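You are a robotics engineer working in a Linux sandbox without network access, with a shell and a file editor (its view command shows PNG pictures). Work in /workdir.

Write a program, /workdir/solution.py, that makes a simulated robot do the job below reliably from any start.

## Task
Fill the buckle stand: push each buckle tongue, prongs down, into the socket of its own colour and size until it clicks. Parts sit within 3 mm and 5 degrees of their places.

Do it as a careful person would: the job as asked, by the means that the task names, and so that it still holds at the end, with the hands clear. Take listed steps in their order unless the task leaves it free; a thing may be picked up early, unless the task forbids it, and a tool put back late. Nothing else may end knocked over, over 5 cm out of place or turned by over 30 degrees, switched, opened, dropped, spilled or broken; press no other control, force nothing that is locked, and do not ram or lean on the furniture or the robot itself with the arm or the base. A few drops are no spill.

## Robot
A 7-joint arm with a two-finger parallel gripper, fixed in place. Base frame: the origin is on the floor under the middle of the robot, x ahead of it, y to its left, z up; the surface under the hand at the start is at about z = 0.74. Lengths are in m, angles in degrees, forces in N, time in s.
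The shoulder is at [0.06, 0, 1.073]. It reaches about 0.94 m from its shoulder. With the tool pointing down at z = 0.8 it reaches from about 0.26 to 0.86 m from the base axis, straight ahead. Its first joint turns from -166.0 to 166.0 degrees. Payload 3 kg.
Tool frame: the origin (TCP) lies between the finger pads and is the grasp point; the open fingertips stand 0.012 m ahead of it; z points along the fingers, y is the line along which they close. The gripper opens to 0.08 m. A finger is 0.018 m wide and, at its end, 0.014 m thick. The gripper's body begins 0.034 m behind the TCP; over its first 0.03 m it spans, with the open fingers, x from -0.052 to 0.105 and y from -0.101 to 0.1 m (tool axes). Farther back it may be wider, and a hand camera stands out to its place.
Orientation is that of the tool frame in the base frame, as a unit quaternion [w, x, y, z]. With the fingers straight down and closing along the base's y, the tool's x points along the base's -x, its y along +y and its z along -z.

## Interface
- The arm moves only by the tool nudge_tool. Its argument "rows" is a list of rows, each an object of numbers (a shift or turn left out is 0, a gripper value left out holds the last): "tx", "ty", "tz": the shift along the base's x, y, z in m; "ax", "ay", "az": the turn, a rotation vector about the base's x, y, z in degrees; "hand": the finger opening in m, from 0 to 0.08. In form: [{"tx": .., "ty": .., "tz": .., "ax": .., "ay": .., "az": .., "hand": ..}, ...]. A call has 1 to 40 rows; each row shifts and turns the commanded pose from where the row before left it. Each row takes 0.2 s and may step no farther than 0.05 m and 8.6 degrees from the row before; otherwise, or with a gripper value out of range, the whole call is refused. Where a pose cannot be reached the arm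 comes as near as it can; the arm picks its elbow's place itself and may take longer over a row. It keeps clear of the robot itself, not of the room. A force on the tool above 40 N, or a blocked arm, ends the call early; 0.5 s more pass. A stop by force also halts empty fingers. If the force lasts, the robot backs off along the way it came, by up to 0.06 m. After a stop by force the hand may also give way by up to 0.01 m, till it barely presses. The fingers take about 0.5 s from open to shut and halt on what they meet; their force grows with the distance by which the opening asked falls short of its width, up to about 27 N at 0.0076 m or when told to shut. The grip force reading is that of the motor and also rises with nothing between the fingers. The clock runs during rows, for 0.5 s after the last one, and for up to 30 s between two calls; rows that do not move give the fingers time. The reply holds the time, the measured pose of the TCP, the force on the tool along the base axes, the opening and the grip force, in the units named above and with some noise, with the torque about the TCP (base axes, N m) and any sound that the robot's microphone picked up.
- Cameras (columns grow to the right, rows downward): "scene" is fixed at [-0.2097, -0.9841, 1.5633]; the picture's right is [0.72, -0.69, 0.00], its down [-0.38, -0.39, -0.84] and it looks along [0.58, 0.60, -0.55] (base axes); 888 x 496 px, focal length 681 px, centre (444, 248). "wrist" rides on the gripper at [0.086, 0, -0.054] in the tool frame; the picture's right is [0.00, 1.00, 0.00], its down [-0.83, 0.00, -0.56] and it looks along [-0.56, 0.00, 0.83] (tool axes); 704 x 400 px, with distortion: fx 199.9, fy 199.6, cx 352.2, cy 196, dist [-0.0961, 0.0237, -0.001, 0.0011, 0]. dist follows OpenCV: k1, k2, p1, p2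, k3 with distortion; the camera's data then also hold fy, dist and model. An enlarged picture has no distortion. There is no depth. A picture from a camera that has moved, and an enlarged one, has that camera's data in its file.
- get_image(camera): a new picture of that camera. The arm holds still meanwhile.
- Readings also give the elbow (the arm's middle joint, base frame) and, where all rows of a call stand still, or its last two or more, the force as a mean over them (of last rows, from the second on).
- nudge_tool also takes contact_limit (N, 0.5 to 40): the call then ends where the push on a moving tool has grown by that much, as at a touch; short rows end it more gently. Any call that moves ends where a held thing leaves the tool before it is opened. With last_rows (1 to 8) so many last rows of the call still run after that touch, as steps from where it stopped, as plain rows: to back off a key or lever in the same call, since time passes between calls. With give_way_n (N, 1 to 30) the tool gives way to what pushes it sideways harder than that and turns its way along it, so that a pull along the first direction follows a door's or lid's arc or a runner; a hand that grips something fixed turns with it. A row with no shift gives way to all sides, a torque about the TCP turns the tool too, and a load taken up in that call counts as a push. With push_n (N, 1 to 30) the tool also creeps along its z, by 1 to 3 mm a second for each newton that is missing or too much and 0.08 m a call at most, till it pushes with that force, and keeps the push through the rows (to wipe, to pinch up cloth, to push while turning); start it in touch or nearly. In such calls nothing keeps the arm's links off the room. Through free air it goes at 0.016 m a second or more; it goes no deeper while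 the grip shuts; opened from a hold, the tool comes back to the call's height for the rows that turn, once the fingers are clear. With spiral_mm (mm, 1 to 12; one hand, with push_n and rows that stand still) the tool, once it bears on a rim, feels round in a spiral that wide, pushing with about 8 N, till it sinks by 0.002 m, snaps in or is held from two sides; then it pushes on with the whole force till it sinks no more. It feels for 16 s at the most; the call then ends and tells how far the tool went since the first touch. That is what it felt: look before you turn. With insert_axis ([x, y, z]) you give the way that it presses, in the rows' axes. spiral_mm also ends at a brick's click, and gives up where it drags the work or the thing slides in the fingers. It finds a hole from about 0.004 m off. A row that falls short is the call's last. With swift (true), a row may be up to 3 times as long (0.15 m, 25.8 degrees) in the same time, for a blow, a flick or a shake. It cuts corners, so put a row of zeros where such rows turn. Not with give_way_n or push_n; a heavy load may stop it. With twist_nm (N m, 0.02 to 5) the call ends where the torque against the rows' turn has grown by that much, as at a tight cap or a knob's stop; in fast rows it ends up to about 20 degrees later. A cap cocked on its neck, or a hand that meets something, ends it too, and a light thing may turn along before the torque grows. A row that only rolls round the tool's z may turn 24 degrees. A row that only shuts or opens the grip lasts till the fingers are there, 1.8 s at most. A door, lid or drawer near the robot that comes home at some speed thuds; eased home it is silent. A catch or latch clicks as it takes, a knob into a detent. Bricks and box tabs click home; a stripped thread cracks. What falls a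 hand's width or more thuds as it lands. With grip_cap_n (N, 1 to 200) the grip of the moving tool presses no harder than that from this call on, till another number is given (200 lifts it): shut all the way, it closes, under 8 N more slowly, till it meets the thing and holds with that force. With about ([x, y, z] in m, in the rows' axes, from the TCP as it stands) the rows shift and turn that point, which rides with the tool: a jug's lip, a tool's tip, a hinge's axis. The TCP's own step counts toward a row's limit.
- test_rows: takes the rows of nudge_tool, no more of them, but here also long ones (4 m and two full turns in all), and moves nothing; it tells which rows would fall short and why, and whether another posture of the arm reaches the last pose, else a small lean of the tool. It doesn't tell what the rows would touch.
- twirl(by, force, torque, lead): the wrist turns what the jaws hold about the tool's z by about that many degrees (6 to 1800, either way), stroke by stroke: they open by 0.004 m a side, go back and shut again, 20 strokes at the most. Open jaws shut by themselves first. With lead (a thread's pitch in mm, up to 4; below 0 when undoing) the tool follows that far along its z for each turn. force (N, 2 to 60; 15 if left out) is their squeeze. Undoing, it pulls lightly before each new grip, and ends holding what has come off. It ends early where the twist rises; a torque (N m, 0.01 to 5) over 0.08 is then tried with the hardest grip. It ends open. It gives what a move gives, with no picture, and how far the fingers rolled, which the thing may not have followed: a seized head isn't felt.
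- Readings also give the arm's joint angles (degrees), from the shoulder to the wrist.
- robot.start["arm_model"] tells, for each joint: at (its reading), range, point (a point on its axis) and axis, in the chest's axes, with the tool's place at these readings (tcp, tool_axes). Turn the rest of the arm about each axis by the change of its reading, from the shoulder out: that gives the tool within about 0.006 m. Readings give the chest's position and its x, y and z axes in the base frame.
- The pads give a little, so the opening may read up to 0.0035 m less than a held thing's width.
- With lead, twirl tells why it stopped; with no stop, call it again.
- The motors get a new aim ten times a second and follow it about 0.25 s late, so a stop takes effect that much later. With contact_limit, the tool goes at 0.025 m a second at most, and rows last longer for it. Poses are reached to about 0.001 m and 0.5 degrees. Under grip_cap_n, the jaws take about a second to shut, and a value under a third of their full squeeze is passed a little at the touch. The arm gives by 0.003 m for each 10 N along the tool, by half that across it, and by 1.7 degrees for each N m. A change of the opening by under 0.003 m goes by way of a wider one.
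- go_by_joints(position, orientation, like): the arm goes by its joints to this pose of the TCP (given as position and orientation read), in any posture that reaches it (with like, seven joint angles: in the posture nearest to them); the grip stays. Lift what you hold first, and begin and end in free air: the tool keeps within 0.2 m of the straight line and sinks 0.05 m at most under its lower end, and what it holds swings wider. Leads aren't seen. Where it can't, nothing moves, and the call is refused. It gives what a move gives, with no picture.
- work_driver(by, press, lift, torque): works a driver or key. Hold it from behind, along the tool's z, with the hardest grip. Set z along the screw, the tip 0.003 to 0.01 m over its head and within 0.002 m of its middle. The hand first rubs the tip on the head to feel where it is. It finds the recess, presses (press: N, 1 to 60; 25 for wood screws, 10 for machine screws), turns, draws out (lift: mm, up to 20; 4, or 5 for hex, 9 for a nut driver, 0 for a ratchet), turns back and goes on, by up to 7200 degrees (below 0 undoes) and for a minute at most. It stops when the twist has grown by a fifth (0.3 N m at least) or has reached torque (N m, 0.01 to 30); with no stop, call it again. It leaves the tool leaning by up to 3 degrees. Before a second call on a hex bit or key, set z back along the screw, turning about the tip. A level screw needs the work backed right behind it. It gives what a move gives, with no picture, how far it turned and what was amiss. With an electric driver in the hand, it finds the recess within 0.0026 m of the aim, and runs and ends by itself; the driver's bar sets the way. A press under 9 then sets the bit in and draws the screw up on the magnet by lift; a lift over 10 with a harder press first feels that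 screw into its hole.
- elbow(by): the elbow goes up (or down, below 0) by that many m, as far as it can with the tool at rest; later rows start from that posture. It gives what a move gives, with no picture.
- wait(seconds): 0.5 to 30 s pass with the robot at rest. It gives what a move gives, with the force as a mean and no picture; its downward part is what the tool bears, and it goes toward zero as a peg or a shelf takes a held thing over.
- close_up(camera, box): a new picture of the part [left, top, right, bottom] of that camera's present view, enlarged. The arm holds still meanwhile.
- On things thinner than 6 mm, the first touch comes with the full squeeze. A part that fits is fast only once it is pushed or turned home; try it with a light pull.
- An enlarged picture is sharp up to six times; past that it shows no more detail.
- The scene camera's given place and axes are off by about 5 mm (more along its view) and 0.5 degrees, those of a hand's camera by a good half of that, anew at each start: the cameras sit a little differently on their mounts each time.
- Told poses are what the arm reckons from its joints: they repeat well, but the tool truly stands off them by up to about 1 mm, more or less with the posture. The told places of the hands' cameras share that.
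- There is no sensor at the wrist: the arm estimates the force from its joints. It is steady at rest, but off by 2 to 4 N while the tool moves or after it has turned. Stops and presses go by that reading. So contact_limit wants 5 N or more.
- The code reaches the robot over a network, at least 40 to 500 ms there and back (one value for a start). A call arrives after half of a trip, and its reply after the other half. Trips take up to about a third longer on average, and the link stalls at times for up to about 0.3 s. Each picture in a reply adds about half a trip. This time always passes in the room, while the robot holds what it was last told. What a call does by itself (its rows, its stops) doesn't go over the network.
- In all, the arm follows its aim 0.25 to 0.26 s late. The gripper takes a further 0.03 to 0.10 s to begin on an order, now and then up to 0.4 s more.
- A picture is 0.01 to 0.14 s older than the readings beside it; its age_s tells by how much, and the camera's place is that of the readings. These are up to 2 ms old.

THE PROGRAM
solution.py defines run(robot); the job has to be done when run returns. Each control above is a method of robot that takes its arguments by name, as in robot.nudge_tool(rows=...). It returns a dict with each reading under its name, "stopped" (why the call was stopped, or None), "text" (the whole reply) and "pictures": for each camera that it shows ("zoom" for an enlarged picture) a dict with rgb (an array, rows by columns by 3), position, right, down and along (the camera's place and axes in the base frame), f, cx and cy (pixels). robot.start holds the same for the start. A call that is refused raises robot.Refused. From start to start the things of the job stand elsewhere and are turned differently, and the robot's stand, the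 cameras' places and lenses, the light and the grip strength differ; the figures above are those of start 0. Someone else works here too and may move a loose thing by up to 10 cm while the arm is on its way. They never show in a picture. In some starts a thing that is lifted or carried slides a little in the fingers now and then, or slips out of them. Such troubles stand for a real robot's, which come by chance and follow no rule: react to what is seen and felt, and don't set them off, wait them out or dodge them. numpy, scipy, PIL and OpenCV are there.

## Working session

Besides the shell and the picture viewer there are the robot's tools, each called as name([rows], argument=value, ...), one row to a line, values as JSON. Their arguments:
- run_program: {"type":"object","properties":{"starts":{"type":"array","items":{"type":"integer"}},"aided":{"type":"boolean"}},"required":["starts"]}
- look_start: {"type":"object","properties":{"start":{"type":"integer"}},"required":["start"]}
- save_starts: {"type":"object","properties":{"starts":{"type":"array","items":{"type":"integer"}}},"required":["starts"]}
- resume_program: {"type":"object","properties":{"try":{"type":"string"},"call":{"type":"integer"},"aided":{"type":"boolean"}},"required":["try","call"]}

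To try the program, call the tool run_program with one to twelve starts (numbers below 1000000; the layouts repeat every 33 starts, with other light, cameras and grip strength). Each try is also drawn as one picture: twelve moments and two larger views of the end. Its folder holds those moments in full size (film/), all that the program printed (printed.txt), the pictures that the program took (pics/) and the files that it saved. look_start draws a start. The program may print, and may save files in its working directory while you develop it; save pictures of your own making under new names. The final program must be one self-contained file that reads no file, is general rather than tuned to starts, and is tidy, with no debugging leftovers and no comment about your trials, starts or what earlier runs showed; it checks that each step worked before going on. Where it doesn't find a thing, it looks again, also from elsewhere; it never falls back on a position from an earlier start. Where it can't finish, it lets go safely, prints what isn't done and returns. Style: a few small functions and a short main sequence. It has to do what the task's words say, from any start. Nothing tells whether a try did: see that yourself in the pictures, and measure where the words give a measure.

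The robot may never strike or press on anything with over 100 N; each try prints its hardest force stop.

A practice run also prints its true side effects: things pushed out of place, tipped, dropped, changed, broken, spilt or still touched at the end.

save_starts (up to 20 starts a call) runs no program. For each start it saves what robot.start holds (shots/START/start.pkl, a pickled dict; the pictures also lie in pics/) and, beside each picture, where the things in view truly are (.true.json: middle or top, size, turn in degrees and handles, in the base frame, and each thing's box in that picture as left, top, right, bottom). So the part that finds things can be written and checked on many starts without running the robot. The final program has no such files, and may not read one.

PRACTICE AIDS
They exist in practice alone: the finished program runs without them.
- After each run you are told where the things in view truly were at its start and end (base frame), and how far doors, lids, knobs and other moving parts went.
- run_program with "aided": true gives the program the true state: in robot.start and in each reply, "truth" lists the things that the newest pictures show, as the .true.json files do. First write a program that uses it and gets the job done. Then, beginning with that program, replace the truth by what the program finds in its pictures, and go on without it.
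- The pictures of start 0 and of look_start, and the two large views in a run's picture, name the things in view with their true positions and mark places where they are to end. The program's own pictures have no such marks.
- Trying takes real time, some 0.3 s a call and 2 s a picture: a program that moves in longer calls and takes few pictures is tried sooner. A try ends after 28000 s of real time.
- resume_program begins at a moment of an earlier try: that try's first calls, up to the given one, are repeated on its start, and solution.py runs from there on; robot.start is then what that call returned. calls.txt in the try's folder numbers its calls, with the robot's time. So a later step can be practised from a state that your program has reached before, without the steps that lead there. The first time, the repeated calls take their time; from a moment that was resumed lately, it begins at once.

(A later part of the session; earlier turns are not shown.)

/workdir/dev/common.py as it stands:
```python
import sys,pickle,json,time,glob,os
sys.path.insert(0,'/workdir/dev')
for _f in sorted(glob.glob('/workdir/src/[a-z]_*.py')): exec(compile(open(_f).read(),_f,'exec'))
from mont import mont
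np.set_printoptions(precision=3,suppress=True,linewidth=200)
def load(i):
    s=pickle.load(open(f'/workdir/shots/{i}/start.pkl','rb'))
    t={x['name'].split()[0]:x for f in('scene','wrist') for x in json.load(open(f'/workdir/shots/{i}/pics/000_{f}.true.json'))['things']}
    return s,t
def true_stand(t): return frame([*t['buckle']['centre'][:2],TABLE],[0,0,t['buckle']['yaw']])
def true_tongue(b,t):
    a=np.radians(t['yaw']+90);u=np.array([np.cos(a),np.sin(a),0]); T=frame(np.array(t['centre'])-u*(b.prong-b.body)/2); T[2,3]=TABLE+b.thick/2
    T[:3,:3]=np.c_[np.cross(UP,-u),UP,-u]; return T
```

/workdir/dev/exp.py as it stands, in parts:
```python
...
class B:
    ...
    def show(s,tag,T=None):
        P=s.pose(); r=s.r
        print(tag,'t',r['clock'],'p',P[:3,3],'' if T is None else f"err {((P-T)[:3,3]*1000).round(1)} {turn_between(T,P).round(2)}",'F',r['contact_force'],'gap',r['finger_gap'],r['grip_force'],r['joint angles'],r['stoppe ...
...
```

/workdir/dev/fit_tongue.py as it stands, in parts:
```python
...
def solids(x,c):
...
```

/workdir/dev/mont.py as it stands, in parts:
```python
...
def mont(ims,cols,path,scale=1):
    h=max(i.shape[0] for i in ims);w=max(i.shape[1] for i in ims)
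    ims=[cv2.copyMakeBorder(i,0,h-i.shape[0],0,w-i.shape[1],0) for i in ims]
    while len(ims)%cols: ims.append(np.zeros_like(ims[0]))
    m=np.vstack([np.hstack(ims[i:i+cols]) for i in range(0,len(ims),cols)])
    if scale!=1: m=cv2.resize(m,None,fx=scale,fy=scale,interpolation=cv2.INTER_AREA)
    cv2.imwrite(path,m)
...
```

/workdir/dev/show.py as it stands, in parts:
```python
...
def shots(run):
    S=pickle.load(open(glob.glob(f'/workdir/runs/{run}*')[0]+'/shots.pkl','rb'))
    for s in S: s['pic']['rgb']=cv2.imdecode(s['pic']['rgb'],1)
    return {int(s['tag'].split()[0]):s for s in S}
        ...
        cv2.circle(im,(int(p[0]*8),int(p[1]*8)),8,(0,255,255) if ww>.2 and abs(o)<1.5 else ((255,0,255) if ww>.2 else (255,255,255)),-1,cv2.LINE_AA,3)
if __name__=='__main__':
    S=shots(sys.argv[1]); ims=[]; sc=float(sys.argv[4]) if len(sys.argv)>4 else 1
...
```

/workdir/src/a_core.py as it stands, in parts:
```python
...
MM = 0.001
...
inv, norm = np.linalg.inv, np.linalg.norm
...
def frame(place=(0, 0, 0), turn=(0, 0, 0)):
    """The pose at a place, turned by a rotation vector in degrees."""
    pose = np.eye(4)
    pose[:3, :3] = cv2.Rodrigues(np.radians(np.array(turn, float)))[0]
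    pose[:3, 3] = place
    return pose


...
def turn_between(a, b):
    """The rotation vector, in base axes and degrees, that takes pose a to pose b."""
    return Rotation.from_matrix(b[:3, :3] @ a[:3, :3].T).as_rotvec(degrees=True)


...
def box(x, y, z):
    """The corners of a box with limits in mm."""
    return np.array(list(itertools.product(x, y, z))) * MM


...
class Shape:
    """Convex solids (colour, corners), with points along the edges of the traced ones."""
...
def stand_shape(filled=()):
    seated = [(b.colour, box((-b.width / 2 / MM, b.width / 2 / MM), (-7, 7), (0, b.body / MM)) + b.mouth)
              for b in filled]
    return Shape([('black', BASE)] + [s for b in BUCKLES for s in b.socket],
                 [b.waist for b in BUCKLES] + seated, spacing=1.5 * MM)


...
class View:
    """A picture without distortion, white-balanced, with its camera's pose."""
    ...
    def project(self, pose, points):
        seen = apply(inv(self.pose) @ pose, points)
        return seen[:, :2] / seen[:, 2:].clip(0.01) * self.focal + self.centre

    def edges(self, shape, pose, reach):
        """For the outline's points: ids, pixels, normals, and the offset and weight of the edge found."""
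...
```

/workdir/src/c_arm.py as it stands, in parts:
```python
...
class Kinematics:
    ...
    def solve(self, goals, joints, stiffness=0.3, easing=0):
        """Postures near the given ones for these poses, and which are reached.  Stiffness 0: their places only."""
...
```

```bash
cd /workdir && sed -n 1,75p runs/010_start0/printed.txt | cut -c1-230; grep -E "tongue:" runs/010_start0/printed.txt | sort | uniq -c
```

```text
   1 scene survey/survey/find_f fit stand 0.88 moved [-2.6  0.7 -0.1] [ 0.  -0.  -0.7]
   2 scene survey/survey/find_f fit stand 0.62 moved [-2.8  3.8 -3.3] [ 0.1 -0.1 -0.2]
3 t5 survey/survey/lookou/travel/swing [ 9 -27 -3 150 -1 64 20] p[0.4176 0.0371 1.0374] e[ 0.4 -0.5 -0. ] F[-2.8 -0.8 0.4] g0.08 q[ 8 -27 -2 150 -1 64 20]  
4 t6 survey/survey/lookou/travel/swing [ -7 -15 -4 144 -1 59 14] p[ 0.4578 -0.0775 1.0049] e[ 0.3 -0.1 -0.1] F[-0.2 -0.9 0.9] g0.08 q[ -7 -15 -4 144 -1 59 14]  
5 t8 survey/survey/lookou/travel/swing [-20 -1 -3 134 0 53 8] p[ 0.4976 -0.1923 0.972 ] e[-0.2 -0. -0.5] F[-1. -0.7 -3.2] g0.08 q[-12 -1 -11 134 0 53 8]  
6 t10 survey/survey/lookou/travel/swing [-32 13 -1 122 0 45 2] p[ 0.5381 -0.3074 0.9405] e[ 0. -0.2 0.5] F[-2.9 -0.6 0. ] g0.08 q[-31 13 -2 122 1 45 2]  
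   7 wrist survey/survey fit stand 0.89 moved [ 2.9 -4.2  3.7] [ 0.4  0.3 -1. ]
   7 wrist survey/survey fit stand 0.86 moved [0.1 0.  0.1] [0.2 0.1 0.1]
8 t13 survey/survey/lookou/travel/swing [-37 17 0 116 0 47 -37] p[ 0.5379 -0.3569 0.9403] e[-0. 0.3 0.3] F[ 0. -0.7 0.1] g0.08 q[-37 17 0 116 0 46 -37]  
   9 wrist survey/survey fit stand 0.40 moved [ 2.9 -2.3  4. ] [0.4 0.3 0.4]
   9 wrist survey/survey fit stand 0.73 moved [ 0.2 -2.9  0.4] [ 0.1  0.1 -1.3]
10 t16 survey/survey/lookou/travel/swing [-42 22 2 109 -1 49 -75] p[ 0.538 -0.4066 0.94 ] e[0.2 0.6 0. ] F[ 1.7 1. -0.6] g0.08 q[-42 22 1 109 0 50 -75]  
   11 wrist survey/survey fit stand 0.40 moved [ 4.2 -4.5  5.1] [0.3 0.1 0.7]
   11 wrist survey/survey fit stand 0.79 moved [ 0.1 -2.1  0.2] [ 0.1  0.1 -1.6]
   13 wrist survey/survey/spot_t guess orange 0.82 at [ 0.5113 -0.4635  0.7443] up [-0.  1.  0.] yaw -72.6 true [0.512, -0.464, 0.746] -72.0 90
   14 wrist survey/survey/spot_t guess green 0.99 at [0.5887 0.0536 0.7459] up [-0.  1.  0.] yaw -103.5 true [0.586, 0.046, 0.746] -103.0 90
   15 wrist survey/survey/spot_t guess red 0.89 at [ 0.5906 -0.5871  0.744 ] up [-0.  1.  0.] yaw -121.2 true [0.592, -0.586, 0.747] -121.0 90
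   16 wrist survey/survey/spot_t guess black 0.10 at [ 0.4735 -0.346   0.7731] up [-0. -0.  1.] yaw -48.5 true [0.476, -0.325, 0.748] -103.0 90
   17 wrist survey/survey/spot_t guess black 0.30 at [ 0.6944 -0.0585  0.7733] up [-0. -0. -1.] yaw -62.3 true [0.476, -0.325, 0.748] -103.0 90
   19 scene survey/survey/spot_t guess blue 0.95 at [0.7184 0.0202 0.7468] up [ 0.  1. -0.] yaw -51.5 true [0.713, 0.017, 0.747] -51.0 90
   20 scene survey/survey/spot_t guess black 0.89 at [ 0.4746 -0.3232  0.7479] up [-0.  1. -0.] yaw -103.3 true [0.476, -0.325, 0.748] -103.0 90
SURVEY wrist [-0.6 -0.9  4. ] [ 0.09 -0.29 -0.15] stand [ 0.6218 -0.3148  0.74  ] [ -0.   -0.  -91.1] leaflet [ 0.6928 -0.3642  0.74  ] true {'name': 'buckle stand', 'centre': [0.623, -0.315, 0.781], 'size': [0.33, 0.08, 0.082], '
   22 wrist pick/find_t/spot_t guess orange 0.82 at [ 0.5113 -0.4633  0.7443] up [-0.  1.  0.] yaw -72.6 true [0.512, -0.464, 0.746] -72.0 90
23 t28 pick/grip 1x{hand0.046} p[ 0.538 -0.4065 0.9399] e[ 0.2 0.7 -0.1] F[0.1 0. 1. ] g0.046 q[-42 22 1 109 -1 50 -75]  
24 t29 pick/travel/swing [-45 26 0 108 18 48 -44] p[ 0.527 -0.4217 0.9069] e[0.1 0.5 0.6] F[-1. -0.8 1.5] g0.046 q[-44 26 -1 108 19 48 -44]  
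25 t31 pick/travel/swing [-48 30 -1 108 37 47 -14] p[ 0.516 -0.437 0.8727] e[-0. 0.7 -0.3] F[-1.7 -0.8 1.6] g0.046 q[-46 30 -3 108 38 48 -14]  
26 t33 pick/travel/swing [-50 34 -2 108 56 46 17] p[ 0.5051 -0.452 0.8393] e[-0. 1.2 -0.4] F[-1.4 -4.1 3.6] g0.046 q[-50 34 -2 108 56 46 17]  
27 t34 pick/travel/swing [-52 38 -2 109 75 46 48] p[ 0.4947 -0.4681 0.8064] e[0.4 0.6 0.1] F[-2.9 -3. 2.6] g0.046 q[-52 38 -2 109 74 46 48]  
   29 wrist pick/find_t/spot_t guess orange 0.78 at [ 0.5097 -0.4638  0.7442] up [ 0.  1. -0.] yaw -72.3 true [0.512, -0.464, 0.746] -72.0 90
30 t37 pick/move 1x{tx-0.0007, ty-0.0003, tz-0.025, az0.2366} p[ 0.4939 -0.4687 0.7817] e[0.3 0.3 0.4] F[-2.8 -3. 2.8] g0.046 q[-53 42 -2 107 75 45 46]  
31 t39 pick/move 7x{tz-0.0036}{contact_limit8} p[ 0.4942 -0.4686 0.7559] e[ 0.6 0.4 -0.4] F[-0.8 -0.4 0.6] g0.046 q[-53 45 -1 105 77 44 44]  
32 t41 pick/grip 1x{hand0.0} p[ 0.494 -0.4685 0.7559] e[ 0.4 0.5 -0.4] F[-1.3 0.3 0.6] g0.0276 q[-53 45 -1 105 77 44 44]  
   33 wrist pick guess orange 0.79 at [ 0.5094 -0.4624  0.745 ] up [ 0.  1. -0.] yaw -72.4 true [0.512, -0.463, 0.746] -72.0 90
34 t44 pick/move 2x{tz0.025} p[ 0.4941 -0.469 0.8057] e[ 0.5 0. -0.6] F[ 0.7 2. -0.7] g0.0276 q[-52 38 -2 108 74 46 48]  
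   35 wrist pick/measur fit orange 0.89 moved [-0.   0.2  0. ] [-1.3  0.2 -0.2]
   held [ 5.5 -0.4 19.6] lean 46.3 x [-0.     1.    -0.001] tries 1 best 0.89
36 t46 insert/travel/swing [-42 32 -7 118 85 41 10] p[ 0.5048 -0.4123 0.8174] e[-0.3 -0.5 -0.3] F[ 1.1 0.6 -0.4] g0.0276 q[-42 32 -7 118 85 41 10]  
37 t48 insert/travel/swing [-31 26 -11 126 97 36 -28] p[ 0.5171 -0.3533 0.829 ] e[ 0.1 0.6 -0.5] F[ 1.2 1.1 -0.9] g0.0276 q[-31 26 -11 126 97 35 -28]  
38 t50 insert/travel/swing [-19 22 -15 131 109 30 -66] p[ 0.5289 -0.2962 0.8409] e[ 0.1 -0.3 -0.4] F[1.9 0.7 0.6] g0.0276 q[-19 22 -15 131 109 30 -66]  
39 t52 insert/travel/swing [ -7 18 -18 134 121 25 -104] p[ 0.5404 -0.2382 0.8525] e[-0.3 -0.2 -0.6] F[ 1.4 2.2 -1.7] g0.0276 q[ -7 18 -18 134 121 25 -104]  
40 t54 insert/travel/swing [ 4 16 -22 136 132 21 -142] p[ 0.5526 -0.1804 0.8648] e[ 0.1 -0.4 -0.1] F[ 2.3 2. -3. ] g0.0276 q[ 3 16 -21 136 132 21 -142]  
   41 wrist insert/align/measur fit orange 0.94 moved [ 0.   0.2 -0. ] [ 0.2 -0.  -0.2]
   held [ 5.7 -0.4 19.5] lean 46.1 x [-0.003  1.     0.001] tries 1 best 0.94
   42 wrist insert/align/measur fit stand 0.49 moved [ 1.  -1.7 -0.2] [-0.   0.  -0.3]
43 t56 insert/align/move 3x{tx0.0205, ty-0.0007, tz-0.003, ay-0.0526} p[ 0.6145 -0.1819 0.8559] e[0.5 0.3 0.2] F[ 4.1 1.9 -3.3] g0.0276 q[ 4 24 -19 125 130 19 -136]  
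   44 wrist insert/align/measur fit orange 0.88 moved [-0.   0.1  0.1] [-0.4 -0.  -0.6]
   held [ 5.7 -0.4 19.3] lean 46.6 x [-0.011  1.     0.008] tries 1 best 0.88
   45 wrist insert/align/measur fit stand 0.42 moved [-0.3 -0.6 -0.3] [-0.  -0.   0.3]
orange tongue: the stand is not where it was
46 t59 let_go/travel/swing [ 4 13 -20 134 130 14 -136] p[ 0.564 -0.1804 0.8954] e[-0.2 -0.1 -0. ] F[ 3. 3.5 -4.4] g0.0276 q[ 5 13 -21 134 131 14 -136]  
47 t61 let_go/travel/swing [ -7 12 -16 137 125 17 -102] p[ 0.5317 -0.2282 0.8848] e[-0.3 -0.1 -0.5] F[ 4.2 0.2 -1.1] g0.0276 q[ -4 13 -19 137 125 18 -102]  
48 t63 let_go/travel/swing [-19 13 -12 138 119 21 -68] p[ 0.5004 -0.2754 0.8753] e[0.7 0.4 0.1] F[ 3.2 -0.8 0.5] g0.0276 q[-19 13 -12 138 119 21 -68]  
49 t65 let_go/travel/swing [-31 14 -8 138 113 25 -34] p[ 0.4677 -0.3233 0.865 ] e[ 0.3 0.3 -0.1] F[-0.3 1.2 -0.6] g0.0276 q[-30 14 -9 138 113 26 -34]  
50 t67 let_go/travel/swing [-43 16 -4 136 107 30 1] p[ 0.4359 -0.3709 0.8549] e[ 0.7 0.4 -0. ] F[0.9 0.6 0.3] g0.0276 q[-40 16 -8 136 107 30 1]  
51 t69 let_go/travel/swing [-55 20 0 133 101 34 35] p[ 0.4032 -0.4188 0.8448] e[ 0.3 0.3 -0. ] F[ 0.3 0.1 -1.4] g0.0276 q[-54 20 -2 133 102 34 34]  
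52 t71 let_go/travel/swing [-53 29 2 125 102 34 35] p[ 0.4532 -0.4199 0.8052] e[0.3 0.1 0.4] F[ 1. 1.6 -0.4] g0.0276 q[-51 29 0 125 103 34 34]  
53 t72 let_go/move 2x{tz-0.019} p[ 0.4525 -0.4199 0.7667] e[-0.4 0.1 -0.1] F[ 0.1 -1.4 0.5] g0.0276 q[-51 35 0 122 107 35 30]  
54 t75 let_go/move 8x{tz-0.0019}{contact_limit6} p[ 0.4529 -0.4201 0.7561] e[ 0. -0.1 4.3] F[-0.6 0.8 -0.6] g0.0276 q[-51 36 0 121 108 35 28] stopped in row 8: the force on the tool changed by as much as was asked; the commanded p
55 t76 let_go/grip 1x{hand0.0456} p[ 0.4529 -0.4201 0.756 ] e[ 0. 0. -0.1] F[-1.5 1.2 -1.3] g0.0455 q[-51 36 0 121 108 35 28]  
56 t77 let_go/grip 1x{hand0.0455} p[ 0.4529 -0.4201 0.7561] e[0. 0. 0.] F[-1.6 1.1 -1.6] g0.0455 q[-51 36 0 121 108 35 28]  
57 t78 let_go/move 2x{tz0.025, az-0.0526} p[ 0.4523 -0.4197 0.8058] e[-0.6 0.4 -0.3] F[ 0.3 -0.9 -2.5] g0.0455 q[-51 29 0 125 103 34 35]  
   59 wrist pick/find_t/spot_t guess orange 0.79 at [ 0.4696 -0.4197  0.7444] up [ 0.  1. -0.] yaw -91.1 true [0.472, -0.421, 0.746] -91.0 90
60 t81 pick/travel/swing [-51 29 1 125 100 33 38] p[ 0.4519 -0.4194 0.8059] e[ 0.2 -0. -0.4] F[ 1.8 1. -1.7] g0.0455 q[-50 29 0 125 100 34 38]  
   62 wrist pick/find_t/spot_t guess orange 0.80 at [ 0.4698 -0.4196  0.7445] up [ 0.  1. -0.] yaw -91.1 true [0.472, -0.421, 0.746] -91.0 90
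63 t84 pick/move 1x{tx0.0001, ty0.0001, tz-0.025, az0.0674} p[ 0.4516 -0.4196 0.7818] e[-0.2 -0.3 0.5] F[ 0. 0. -1.5] g0.0455 q[-51 33 0 123 103 34 35]  
64 t86 pick/move 7x{tz-0.0036}{contact_limit8} p[ 0.4517 -0.4195 0.7564] e[-0.1 -0.2 0.1] F[ 0.5 -0.9 0.6] g0.0455 q[-51 36 -1 121 105 35 32]  
65 t87 pick/grip 1x{hand0.0} p[ 0.4517 -0.4194 0.7563] e[-0.1 -0.1 -0. ] F[ 0.6 0.2 -0.1] g0.0271 q[-51 36 -1 121 105 35 32]  
   66 wrist pick guess orange 0.87 at [ 0.4698 -0.4192  0.745 ] up [-0.  1. -0.] yaw -91.6 true [0.472, -0.42, 0.746] -91.0 90
67 t89 pick/move 2x{tz0.025} p[ 0.451 -0.4189 0.8058] e[-0.8 0.4 -0.5] F[ 1.4 -0.8 -0.2] g0.0271 q[-50 29 -1 125 100 34 38]  
   68 wrist pick/measur fit orange 0.88 moved [-0.   0.2 -0. ] [-1.3 -0.  -0.5]
   held [ 6.7 -0.2 21.2] lean 46.4 x [-0.01   1.    -0.004] tries 1 best 0.88
69 t91 insert/travel/swing [-50 23 -1 128 100 34 38] p[ 0.4505 -0.4191 0.8455] e[-0.2 0.2 -0.4] F[ 1. -1.8 -0.2] g0.0271 q[-50 23 -1 128 100 34 38]  
70 t93 insert/travel/swing [-39 19 -6 132 106 31 2] p[ 0.47 -0.3717 0.858 ] e[-0.9 -0.2 -0.1] F[ 1.2 -1.5 1.8] g0.0271 q[-40 19 -5 132 106 31 2]  
71 t95 insert/travel/swing [-28 15 -10 135 113 28 -34] p[ 0.491 -0.3242 0.8706] e[-0. -0.4 0.3] F[ 3. -0.5 1.5] g0.0271 q[-28 15 -10 135 113 28 -34]  
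72 t97 insert/travel/swing [-17 13 -14 137 120 24 -70] p[ 0.5108 -0.276 0.8827] e[-0.4 -0. 0.3] F[ 2.3 -1.5 0.2] g0.0271 q[-18 12 -13 138 119 24 -70]  
      5 black tongue: the stand is not where it was
      8 blue tongue: the stand is not where it was
      8 green tongue: the stand is not where it was
      3 orange tongue: the stand is not where it was
      8 red tongue: the stand is not where it was
```

```bash
cd /workdir && grep "measur fit stand" runs/010_start0/printed.txt | awk '{print $1,$6,$8,$9,$10,$11}' | tr '\n' ';' | cut -c1-2500; python dev/show.py 010 "[2,7,9,11,12,42,45,1228]" 2 1.3
```

```text
42 0.49 [ 1. -1.7 -0.2];45 0.42 [-0.3 -0.6 -0.3] [-0.;77 0.43 [-0.2 -0.3 0.2] [-0.;109 0.44 [-0.3 -0.4 0.1] [-0.;141 0.46 [-0.3 -0.2 0. ];144 0.49 [ 0. -0.5 -0.4];192 0.46 [-0.2 0. -0.1] [-0.;195 0.34 [-0.1 -0.1 0.5] [-0.;230 0.51 [-0.1 0. 0.2] [-0.;233 0.38 [ 0.1 -0.3 0.6];268 0.44 [0.1 0.1 0.1] [-0.;304 0.50 [ 0.1 -0.1 0.2];307 0.43 [ 0.3 -0.3 0.5];352 0.36 [-0.7 -0.5 0.6] [-0.;381 0.34 [-0.7 -0. 0.2] [-0.;409 0.38 [-0.7 0.3 0.3] [-0.;437 0.47 [-0.6 0.1 -0. ];440 0.38 [ 0.1 -0.6 0.7];494 0.32 [0.1 0.4 0.1] [0.;526 0.32 [-0. 0.1 -0.1] [0.;558 0.35 [-0.2 0.5 0.3] [0.;590 0.28 [-0.4 0.3 0.1] [0.;630 0.45 [-0.4 0.1 0. ];659 0.40 [-0.7 0.1 0. ];707 0.44 [-0.5 0.1 0. ];737 0.40 [-0.4 0.2 -0.1] [-0.;787 0.40 [0.6 0. 0. ];823 0.44 [ 0.6 -0.2 -0.1];859 0.37 [ 0.7 -0.1 -0.;895 0.50 [ 0.5 -0.1 -0.1];898 0.37 [0.3 0.1 0.5] [-0.;934 0.42 [-0.7 0.2 0.4] [-0.;962 0.41 [-0.6 0.1 -0. ];990 0.36 [-0.5 0. 0.1] [;1018 0.37 [-0.6 0.1 0.3] [-0.;1058 0.33 [-0.4 0.4 0.5] [;1089 0.34 [-0.9 0.4 0.2] [0.;1121 0.28 [-0.6 0.3 0.2] [0.;1153 0.29 [-0.5 0.2 0.2] [0.;1195 0.38 [-1.1 0.4 0. ];1225 0.46 [-0.7 0.4 0.1] [-0.;1228 0.47 [-0.4 0.2 -0. ];
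```

View /workdir/dev/t.png

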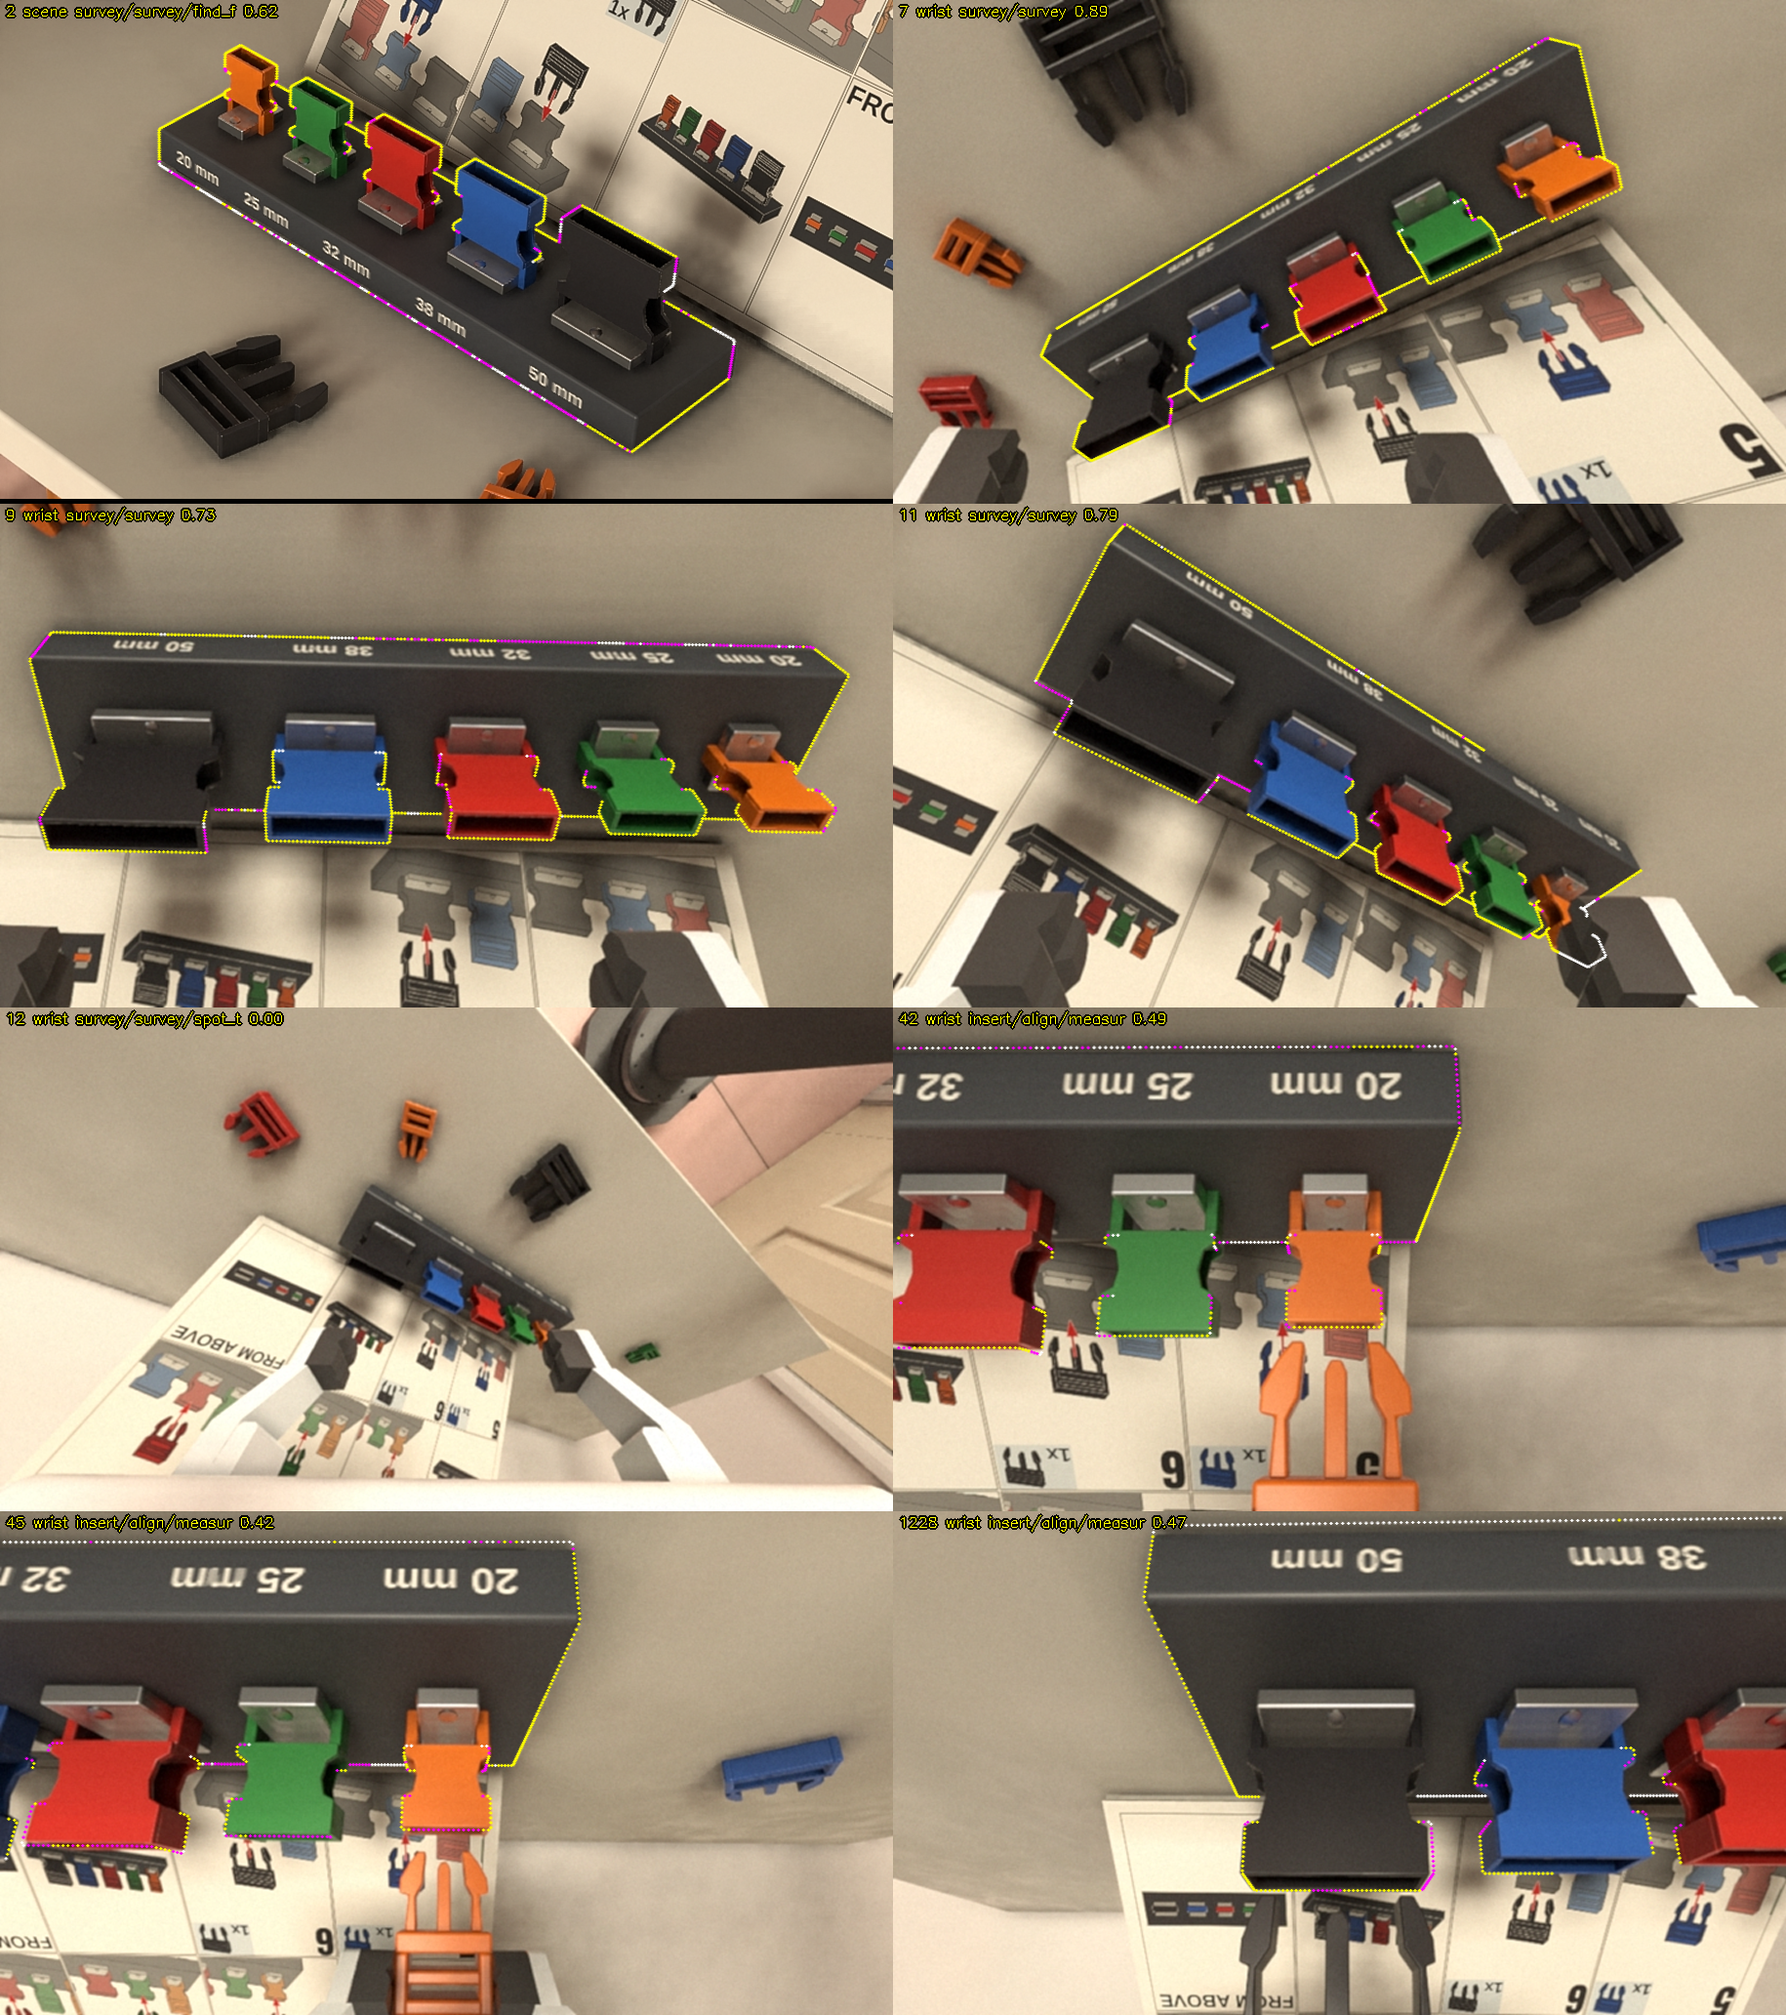

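```bash
cd /workdir && cat > dev/bundle.py <<'E'
exec(open('/workdir/dev/show.py').read().split("if __name__")[0])
# per-box limits refined over many pictures
def limits(c): return np.r_[c.min(0),c.max(0)]/MM
traced=stand_shape().solids[:11]; plain=stand_shape().solids[11:]
L0=np.array([limits(c) for _,c in traced]); L=L0.copy()
def build(L): return Shape([(n,box(*zip(l[:3],l[3:]))) for (n,_),l in zip(traced,L)],plain,spacing=1.0*MM)
P=[]
for run in sys.argv[1:]:
    last=None
    for i,s in shots(run).items():
        f=[f for f in s['fits'] if f[0]=='stand']
        if f and s['points'] is not None and f[-1][2]>0.25:
            key=s['T'][:3,3]
            if sum(norm(key-p[3])<0.004 and p[4].split()[1]==s['tag'].split()[1] for p in P)>=1: continue
            P.append([View(s['pic'],s['offset']),f[-1][1],np.zeros(8),key,s['tag']])
print(len(P))
cols=['black','orange','green','red','blue']
for it,span in enumerate((8,6,5,4,3,3,3)):
    sh=build(L); H=np.eye(66)/1.0**2; g=-(L-L0).ravel()/1.0**2; keep=[]
    for p in P:
        v,pose=p[0],p[1]; ids,px,n,off,w=v.edges(sh,pose,span); pts=sh.points[ids]; own=sh.owner[ids]
        d=np.array([((v.project(pose,pts+e*1e-5)-px)*n).sum(1)*100 for e in np.eye(3)]).T
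        fr=(pts/MM-L[own,:3])/(L[own,3:]-L[own,:3]); A=np.zeros((len(ids),66))
        for k in range(3): A[np.arange(len(ids)),own*6+k]=d[:,k]*(1-fr[:,k]); A[np.arange(len(ids)),own*6+3+k]=d[:,k]*fr[:,k]
        un=np.array([2*MM,2*MM,1*MM if 'wrist' in p[4] else 5*MM,.3,.3,.5]); blk=sh.colours[ids]=='black'
        B=np.array([((v.project(pose@frame(e[:3],e[3:]),pts)-px)*n).sum(1)*1e3 for e in np.diag(un)*1e-3]+[blk*1.0,~blk*1.0]).T
        res=off-B[:,6:]@p[2][6:]; t=w/(1+(res/(0.3*span))**2)/4
        BB=np.linalg.inv(B.T@(B*t[:,None])+np.eye(8)); AB=A.T@(B*t[:,None]); gb=B.T@(t*res)-p[2]*[.2,.2,.2,.2,.2,.2,1,1]
        H+=A.T@(A*t[:,None])-AB@BB@AB.T; g+=A.T@(t*res)-AB@BB@gb; keep.append((BB,AB,gb,un,np.mean((w>.2)&(abs(res)<1.5))))
    dl=np.linalg.solve(H,g); L+=dl.reshape(11,6)
    for p,(BB,AB,gb,un,sc) in zip(P,keep):
        st=BB@(gb-AB.T@dl); p[2]+=st; p[1]=p[1]@frame(st[:3]*un[:3],st[3:6]*un[3:])
    print(it,np.mean([k[4] for k in keep]))
sd=np.sqrt(np.diag(np.linalg.inv(H))).reshape(11,6)
for (n,_),l,l0,s in zip(traced,L,L0,sd): print(f'{n:7s} cx {(l[0]+l[3])/2:8.2f} ({(l0[0]+l0[3])/2:8.2f}) hw {(l[3]-l[0])/2:6.2f} ({(l0[3]-l0[0])/2:6.2f}) y {l[1]:6.2f} {l[4]:6.2f} ({l0[4]:.2f}) z {l[2]:6.2f} {l[5]:6.2f} ({l0[2]:.2f} {l0[5]:.2f})',s.round(2))
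for p,k in zip(P,keep): print(p[4][:24],(p[1][:3,3]*1000).round(1),turn_between(np.eye(4),p[1]).round(2),p[2][6:].round(2),'%.2f'%k[4],round(p[0].focal))
E
python dev/bundle.py 010
```

```text
14
0 0.4890181468102675
1 0.5813609666991216
2 0.6090331499535899
3 0.618429724974859
4 0.6223479343435079
5 0.6236425828408614
6 0.6233843449719394
black   cx     0.33 (    0.00) hw 165.05 (164.70) y -39.29  40.37 (39.30) z   0.45  23.63 (0.00 24.30) [0.32 0.26 0.27 0.32 0.34 0.25]
orange  cx  -132.56 ( -133.00) hw  13.69 ( 14.00) y  -5.72   5.01 (6.02) z  56.29  66.93 (56.38 67.50) [0.33 0.35 0.3  0.29 0.29 0.25]
orange  cx  -132.59 ( -133.00) hw  13.44 ( 14.00) y  -6.33   5.79 (6.02) z  39.11  41.99 (38.90 42.30) [0.34 0.39 0.32 0.31 0.41 0.3 ]
green   cx   -79.92 (  -80.30) hw  16.19 ( 16.50) y  -5.82   4.68 (6.28) z  57.63  70.62 (57.91 70.00) [0.27 0.31 0.28 0.25 0.28 0.22]
green   cx   -80.11 (  -80.30) hw  15.90 ( 16.50) y  -6.72   6.69 (6.28) z  38.77  41.65 (38.90 42.30) [0.3  0.4  0.4  0.27 0.51 0.31]
red     cx   -21.76 (  -21.40) hw  19.56 ( 20.00) y  -6.44   5.90 (6.65) z  59.83  74.26 (60.05 73.50) [0.24 0.27 0.26 0.24 0.25 0.21]
red     cx   -21.82 (  -21.40) hw  19.32 ( 20.00) y  -7.16   6.98 (6.65) z  38.66  41.83 (38.90 42.30) [0.25 0.33 0.3  0.25 0.38 0.26]
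blue    cx    42.84 (   43.75) hw  22.59 ( 23.00) y  -6.91   5.92 (6.97) z  62.25  77.36 (61.88 76.50) [0.25 0.29 0.26 0.27 0.25 0.21]
blue    cx    42.85 (   43.75) hw  22.71 ( 23.00) y  -6.71   7.64 (6.97) z  38.21  42.27 (38.90 42.30) [0.26 0.32 0.34 0.28 0.45 0.28]
black   cx   117.37 (  117.00) hw  28.92 ( 29.00) y  -7.04   8.30 (7.60) z  65.72  83.08 (65.55 82.50) [0.28 0.36 0.28 0.33 0.28 0.24]
black   cx   117.39 (  117.00) hw  28.99 ( 29.00) y  -7.55   8.34 (7.60) z  38.11  43.64 (38.90 42.30) [0.39 0.64 0.6  0.44 0.55 0.37]
2 scene survey/survey/fi [ 629.1 -306.9  734.1] [  0.67   0.19 -89.72] [-0.99  0.53] 0.78 2528
7 wrist survey/survey [ 621.1 -312.1  744.7] [  0.95  -0.32 -91.23] [-1.12  1.3 ] 0.96 372
9 wrist survey/survey [ 620.  -313.   745.2] [  1.08   0.2  -90.94] [-1.45  0.96] 0.86 510
11 wrist survey/survey [ 619.2 -313.6  744.8] [  0.55   0.65 -90.92] [-1.08  0.81] 0.83 463
42 wrist insert/align/me [ 619.3 -314.9  738.8] [  0.38   0.13 -91.39] [-1.06  0.89] 0.60 445
45 wrist insert/align/me [ 619.2 -315.1  739. ] [ -0.06   0.44 -91.02] [-0.44  0.7 ] 0.56 258
192 wrist insert/align/m [ 618.9 -315.1  740. ] [  0.14  -0.64 -91.79] [1.05 1.18] 0.62 445
195 wrist insert/align/m [ 618.9 -314.8  740.1] [ -0.33   0.03 -91.18] [0.39 0.81] 0.49 260
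352 wrist insert/align/m [ 618.9 -314.6  740. ] [  0.37  -0.24 -91.18] [0.34 0.94] 0.59 450
381 wrist insert/align/m [ 618.3 -314.7  740.5] [ -0.39   0.33 -91.28] [0.55 1.12] 0.50 445
440 wrist insert/align/m [ 618.2 -314.9  741.2] [ -0.35   0.18 -91.18] [0.18 0.51] 0.49 262
494 wrist insert/align/m [ 619.4 -314.6  740.4] [  0.62   0.73 -90.33] [0.15 1.11] 0.38 451
630 wrist insert/align/m [ 620.1 -313.9  740.1] [  0.46   0.49 -90.78] [-0.25  0.72] 0.54 452
1228 wrist insert/align/ [ 620.4 -313.8  739.6] [  0.57   0.44 -90.79] [0.35 0.22] 0.53 267
```

```bash
cd /workdir && python - <<'E'
exec(open('/workdir/dev/show.py').read().split("if __name__")[0])
S=shots('010'); ims=[]
for i in (45,1228,9,2):
    im=S[i]['pic']['rgb'][...,::-1]; im=np.uint8(255*(im/255.)**0.6); ims.append(cv2.resize(im,(1408,794),interpolation=cv2.INTER_CUBIC))
mont(ims[:3],1,'dev/t2.png',0.8)
E
```

```text
(no output)
```

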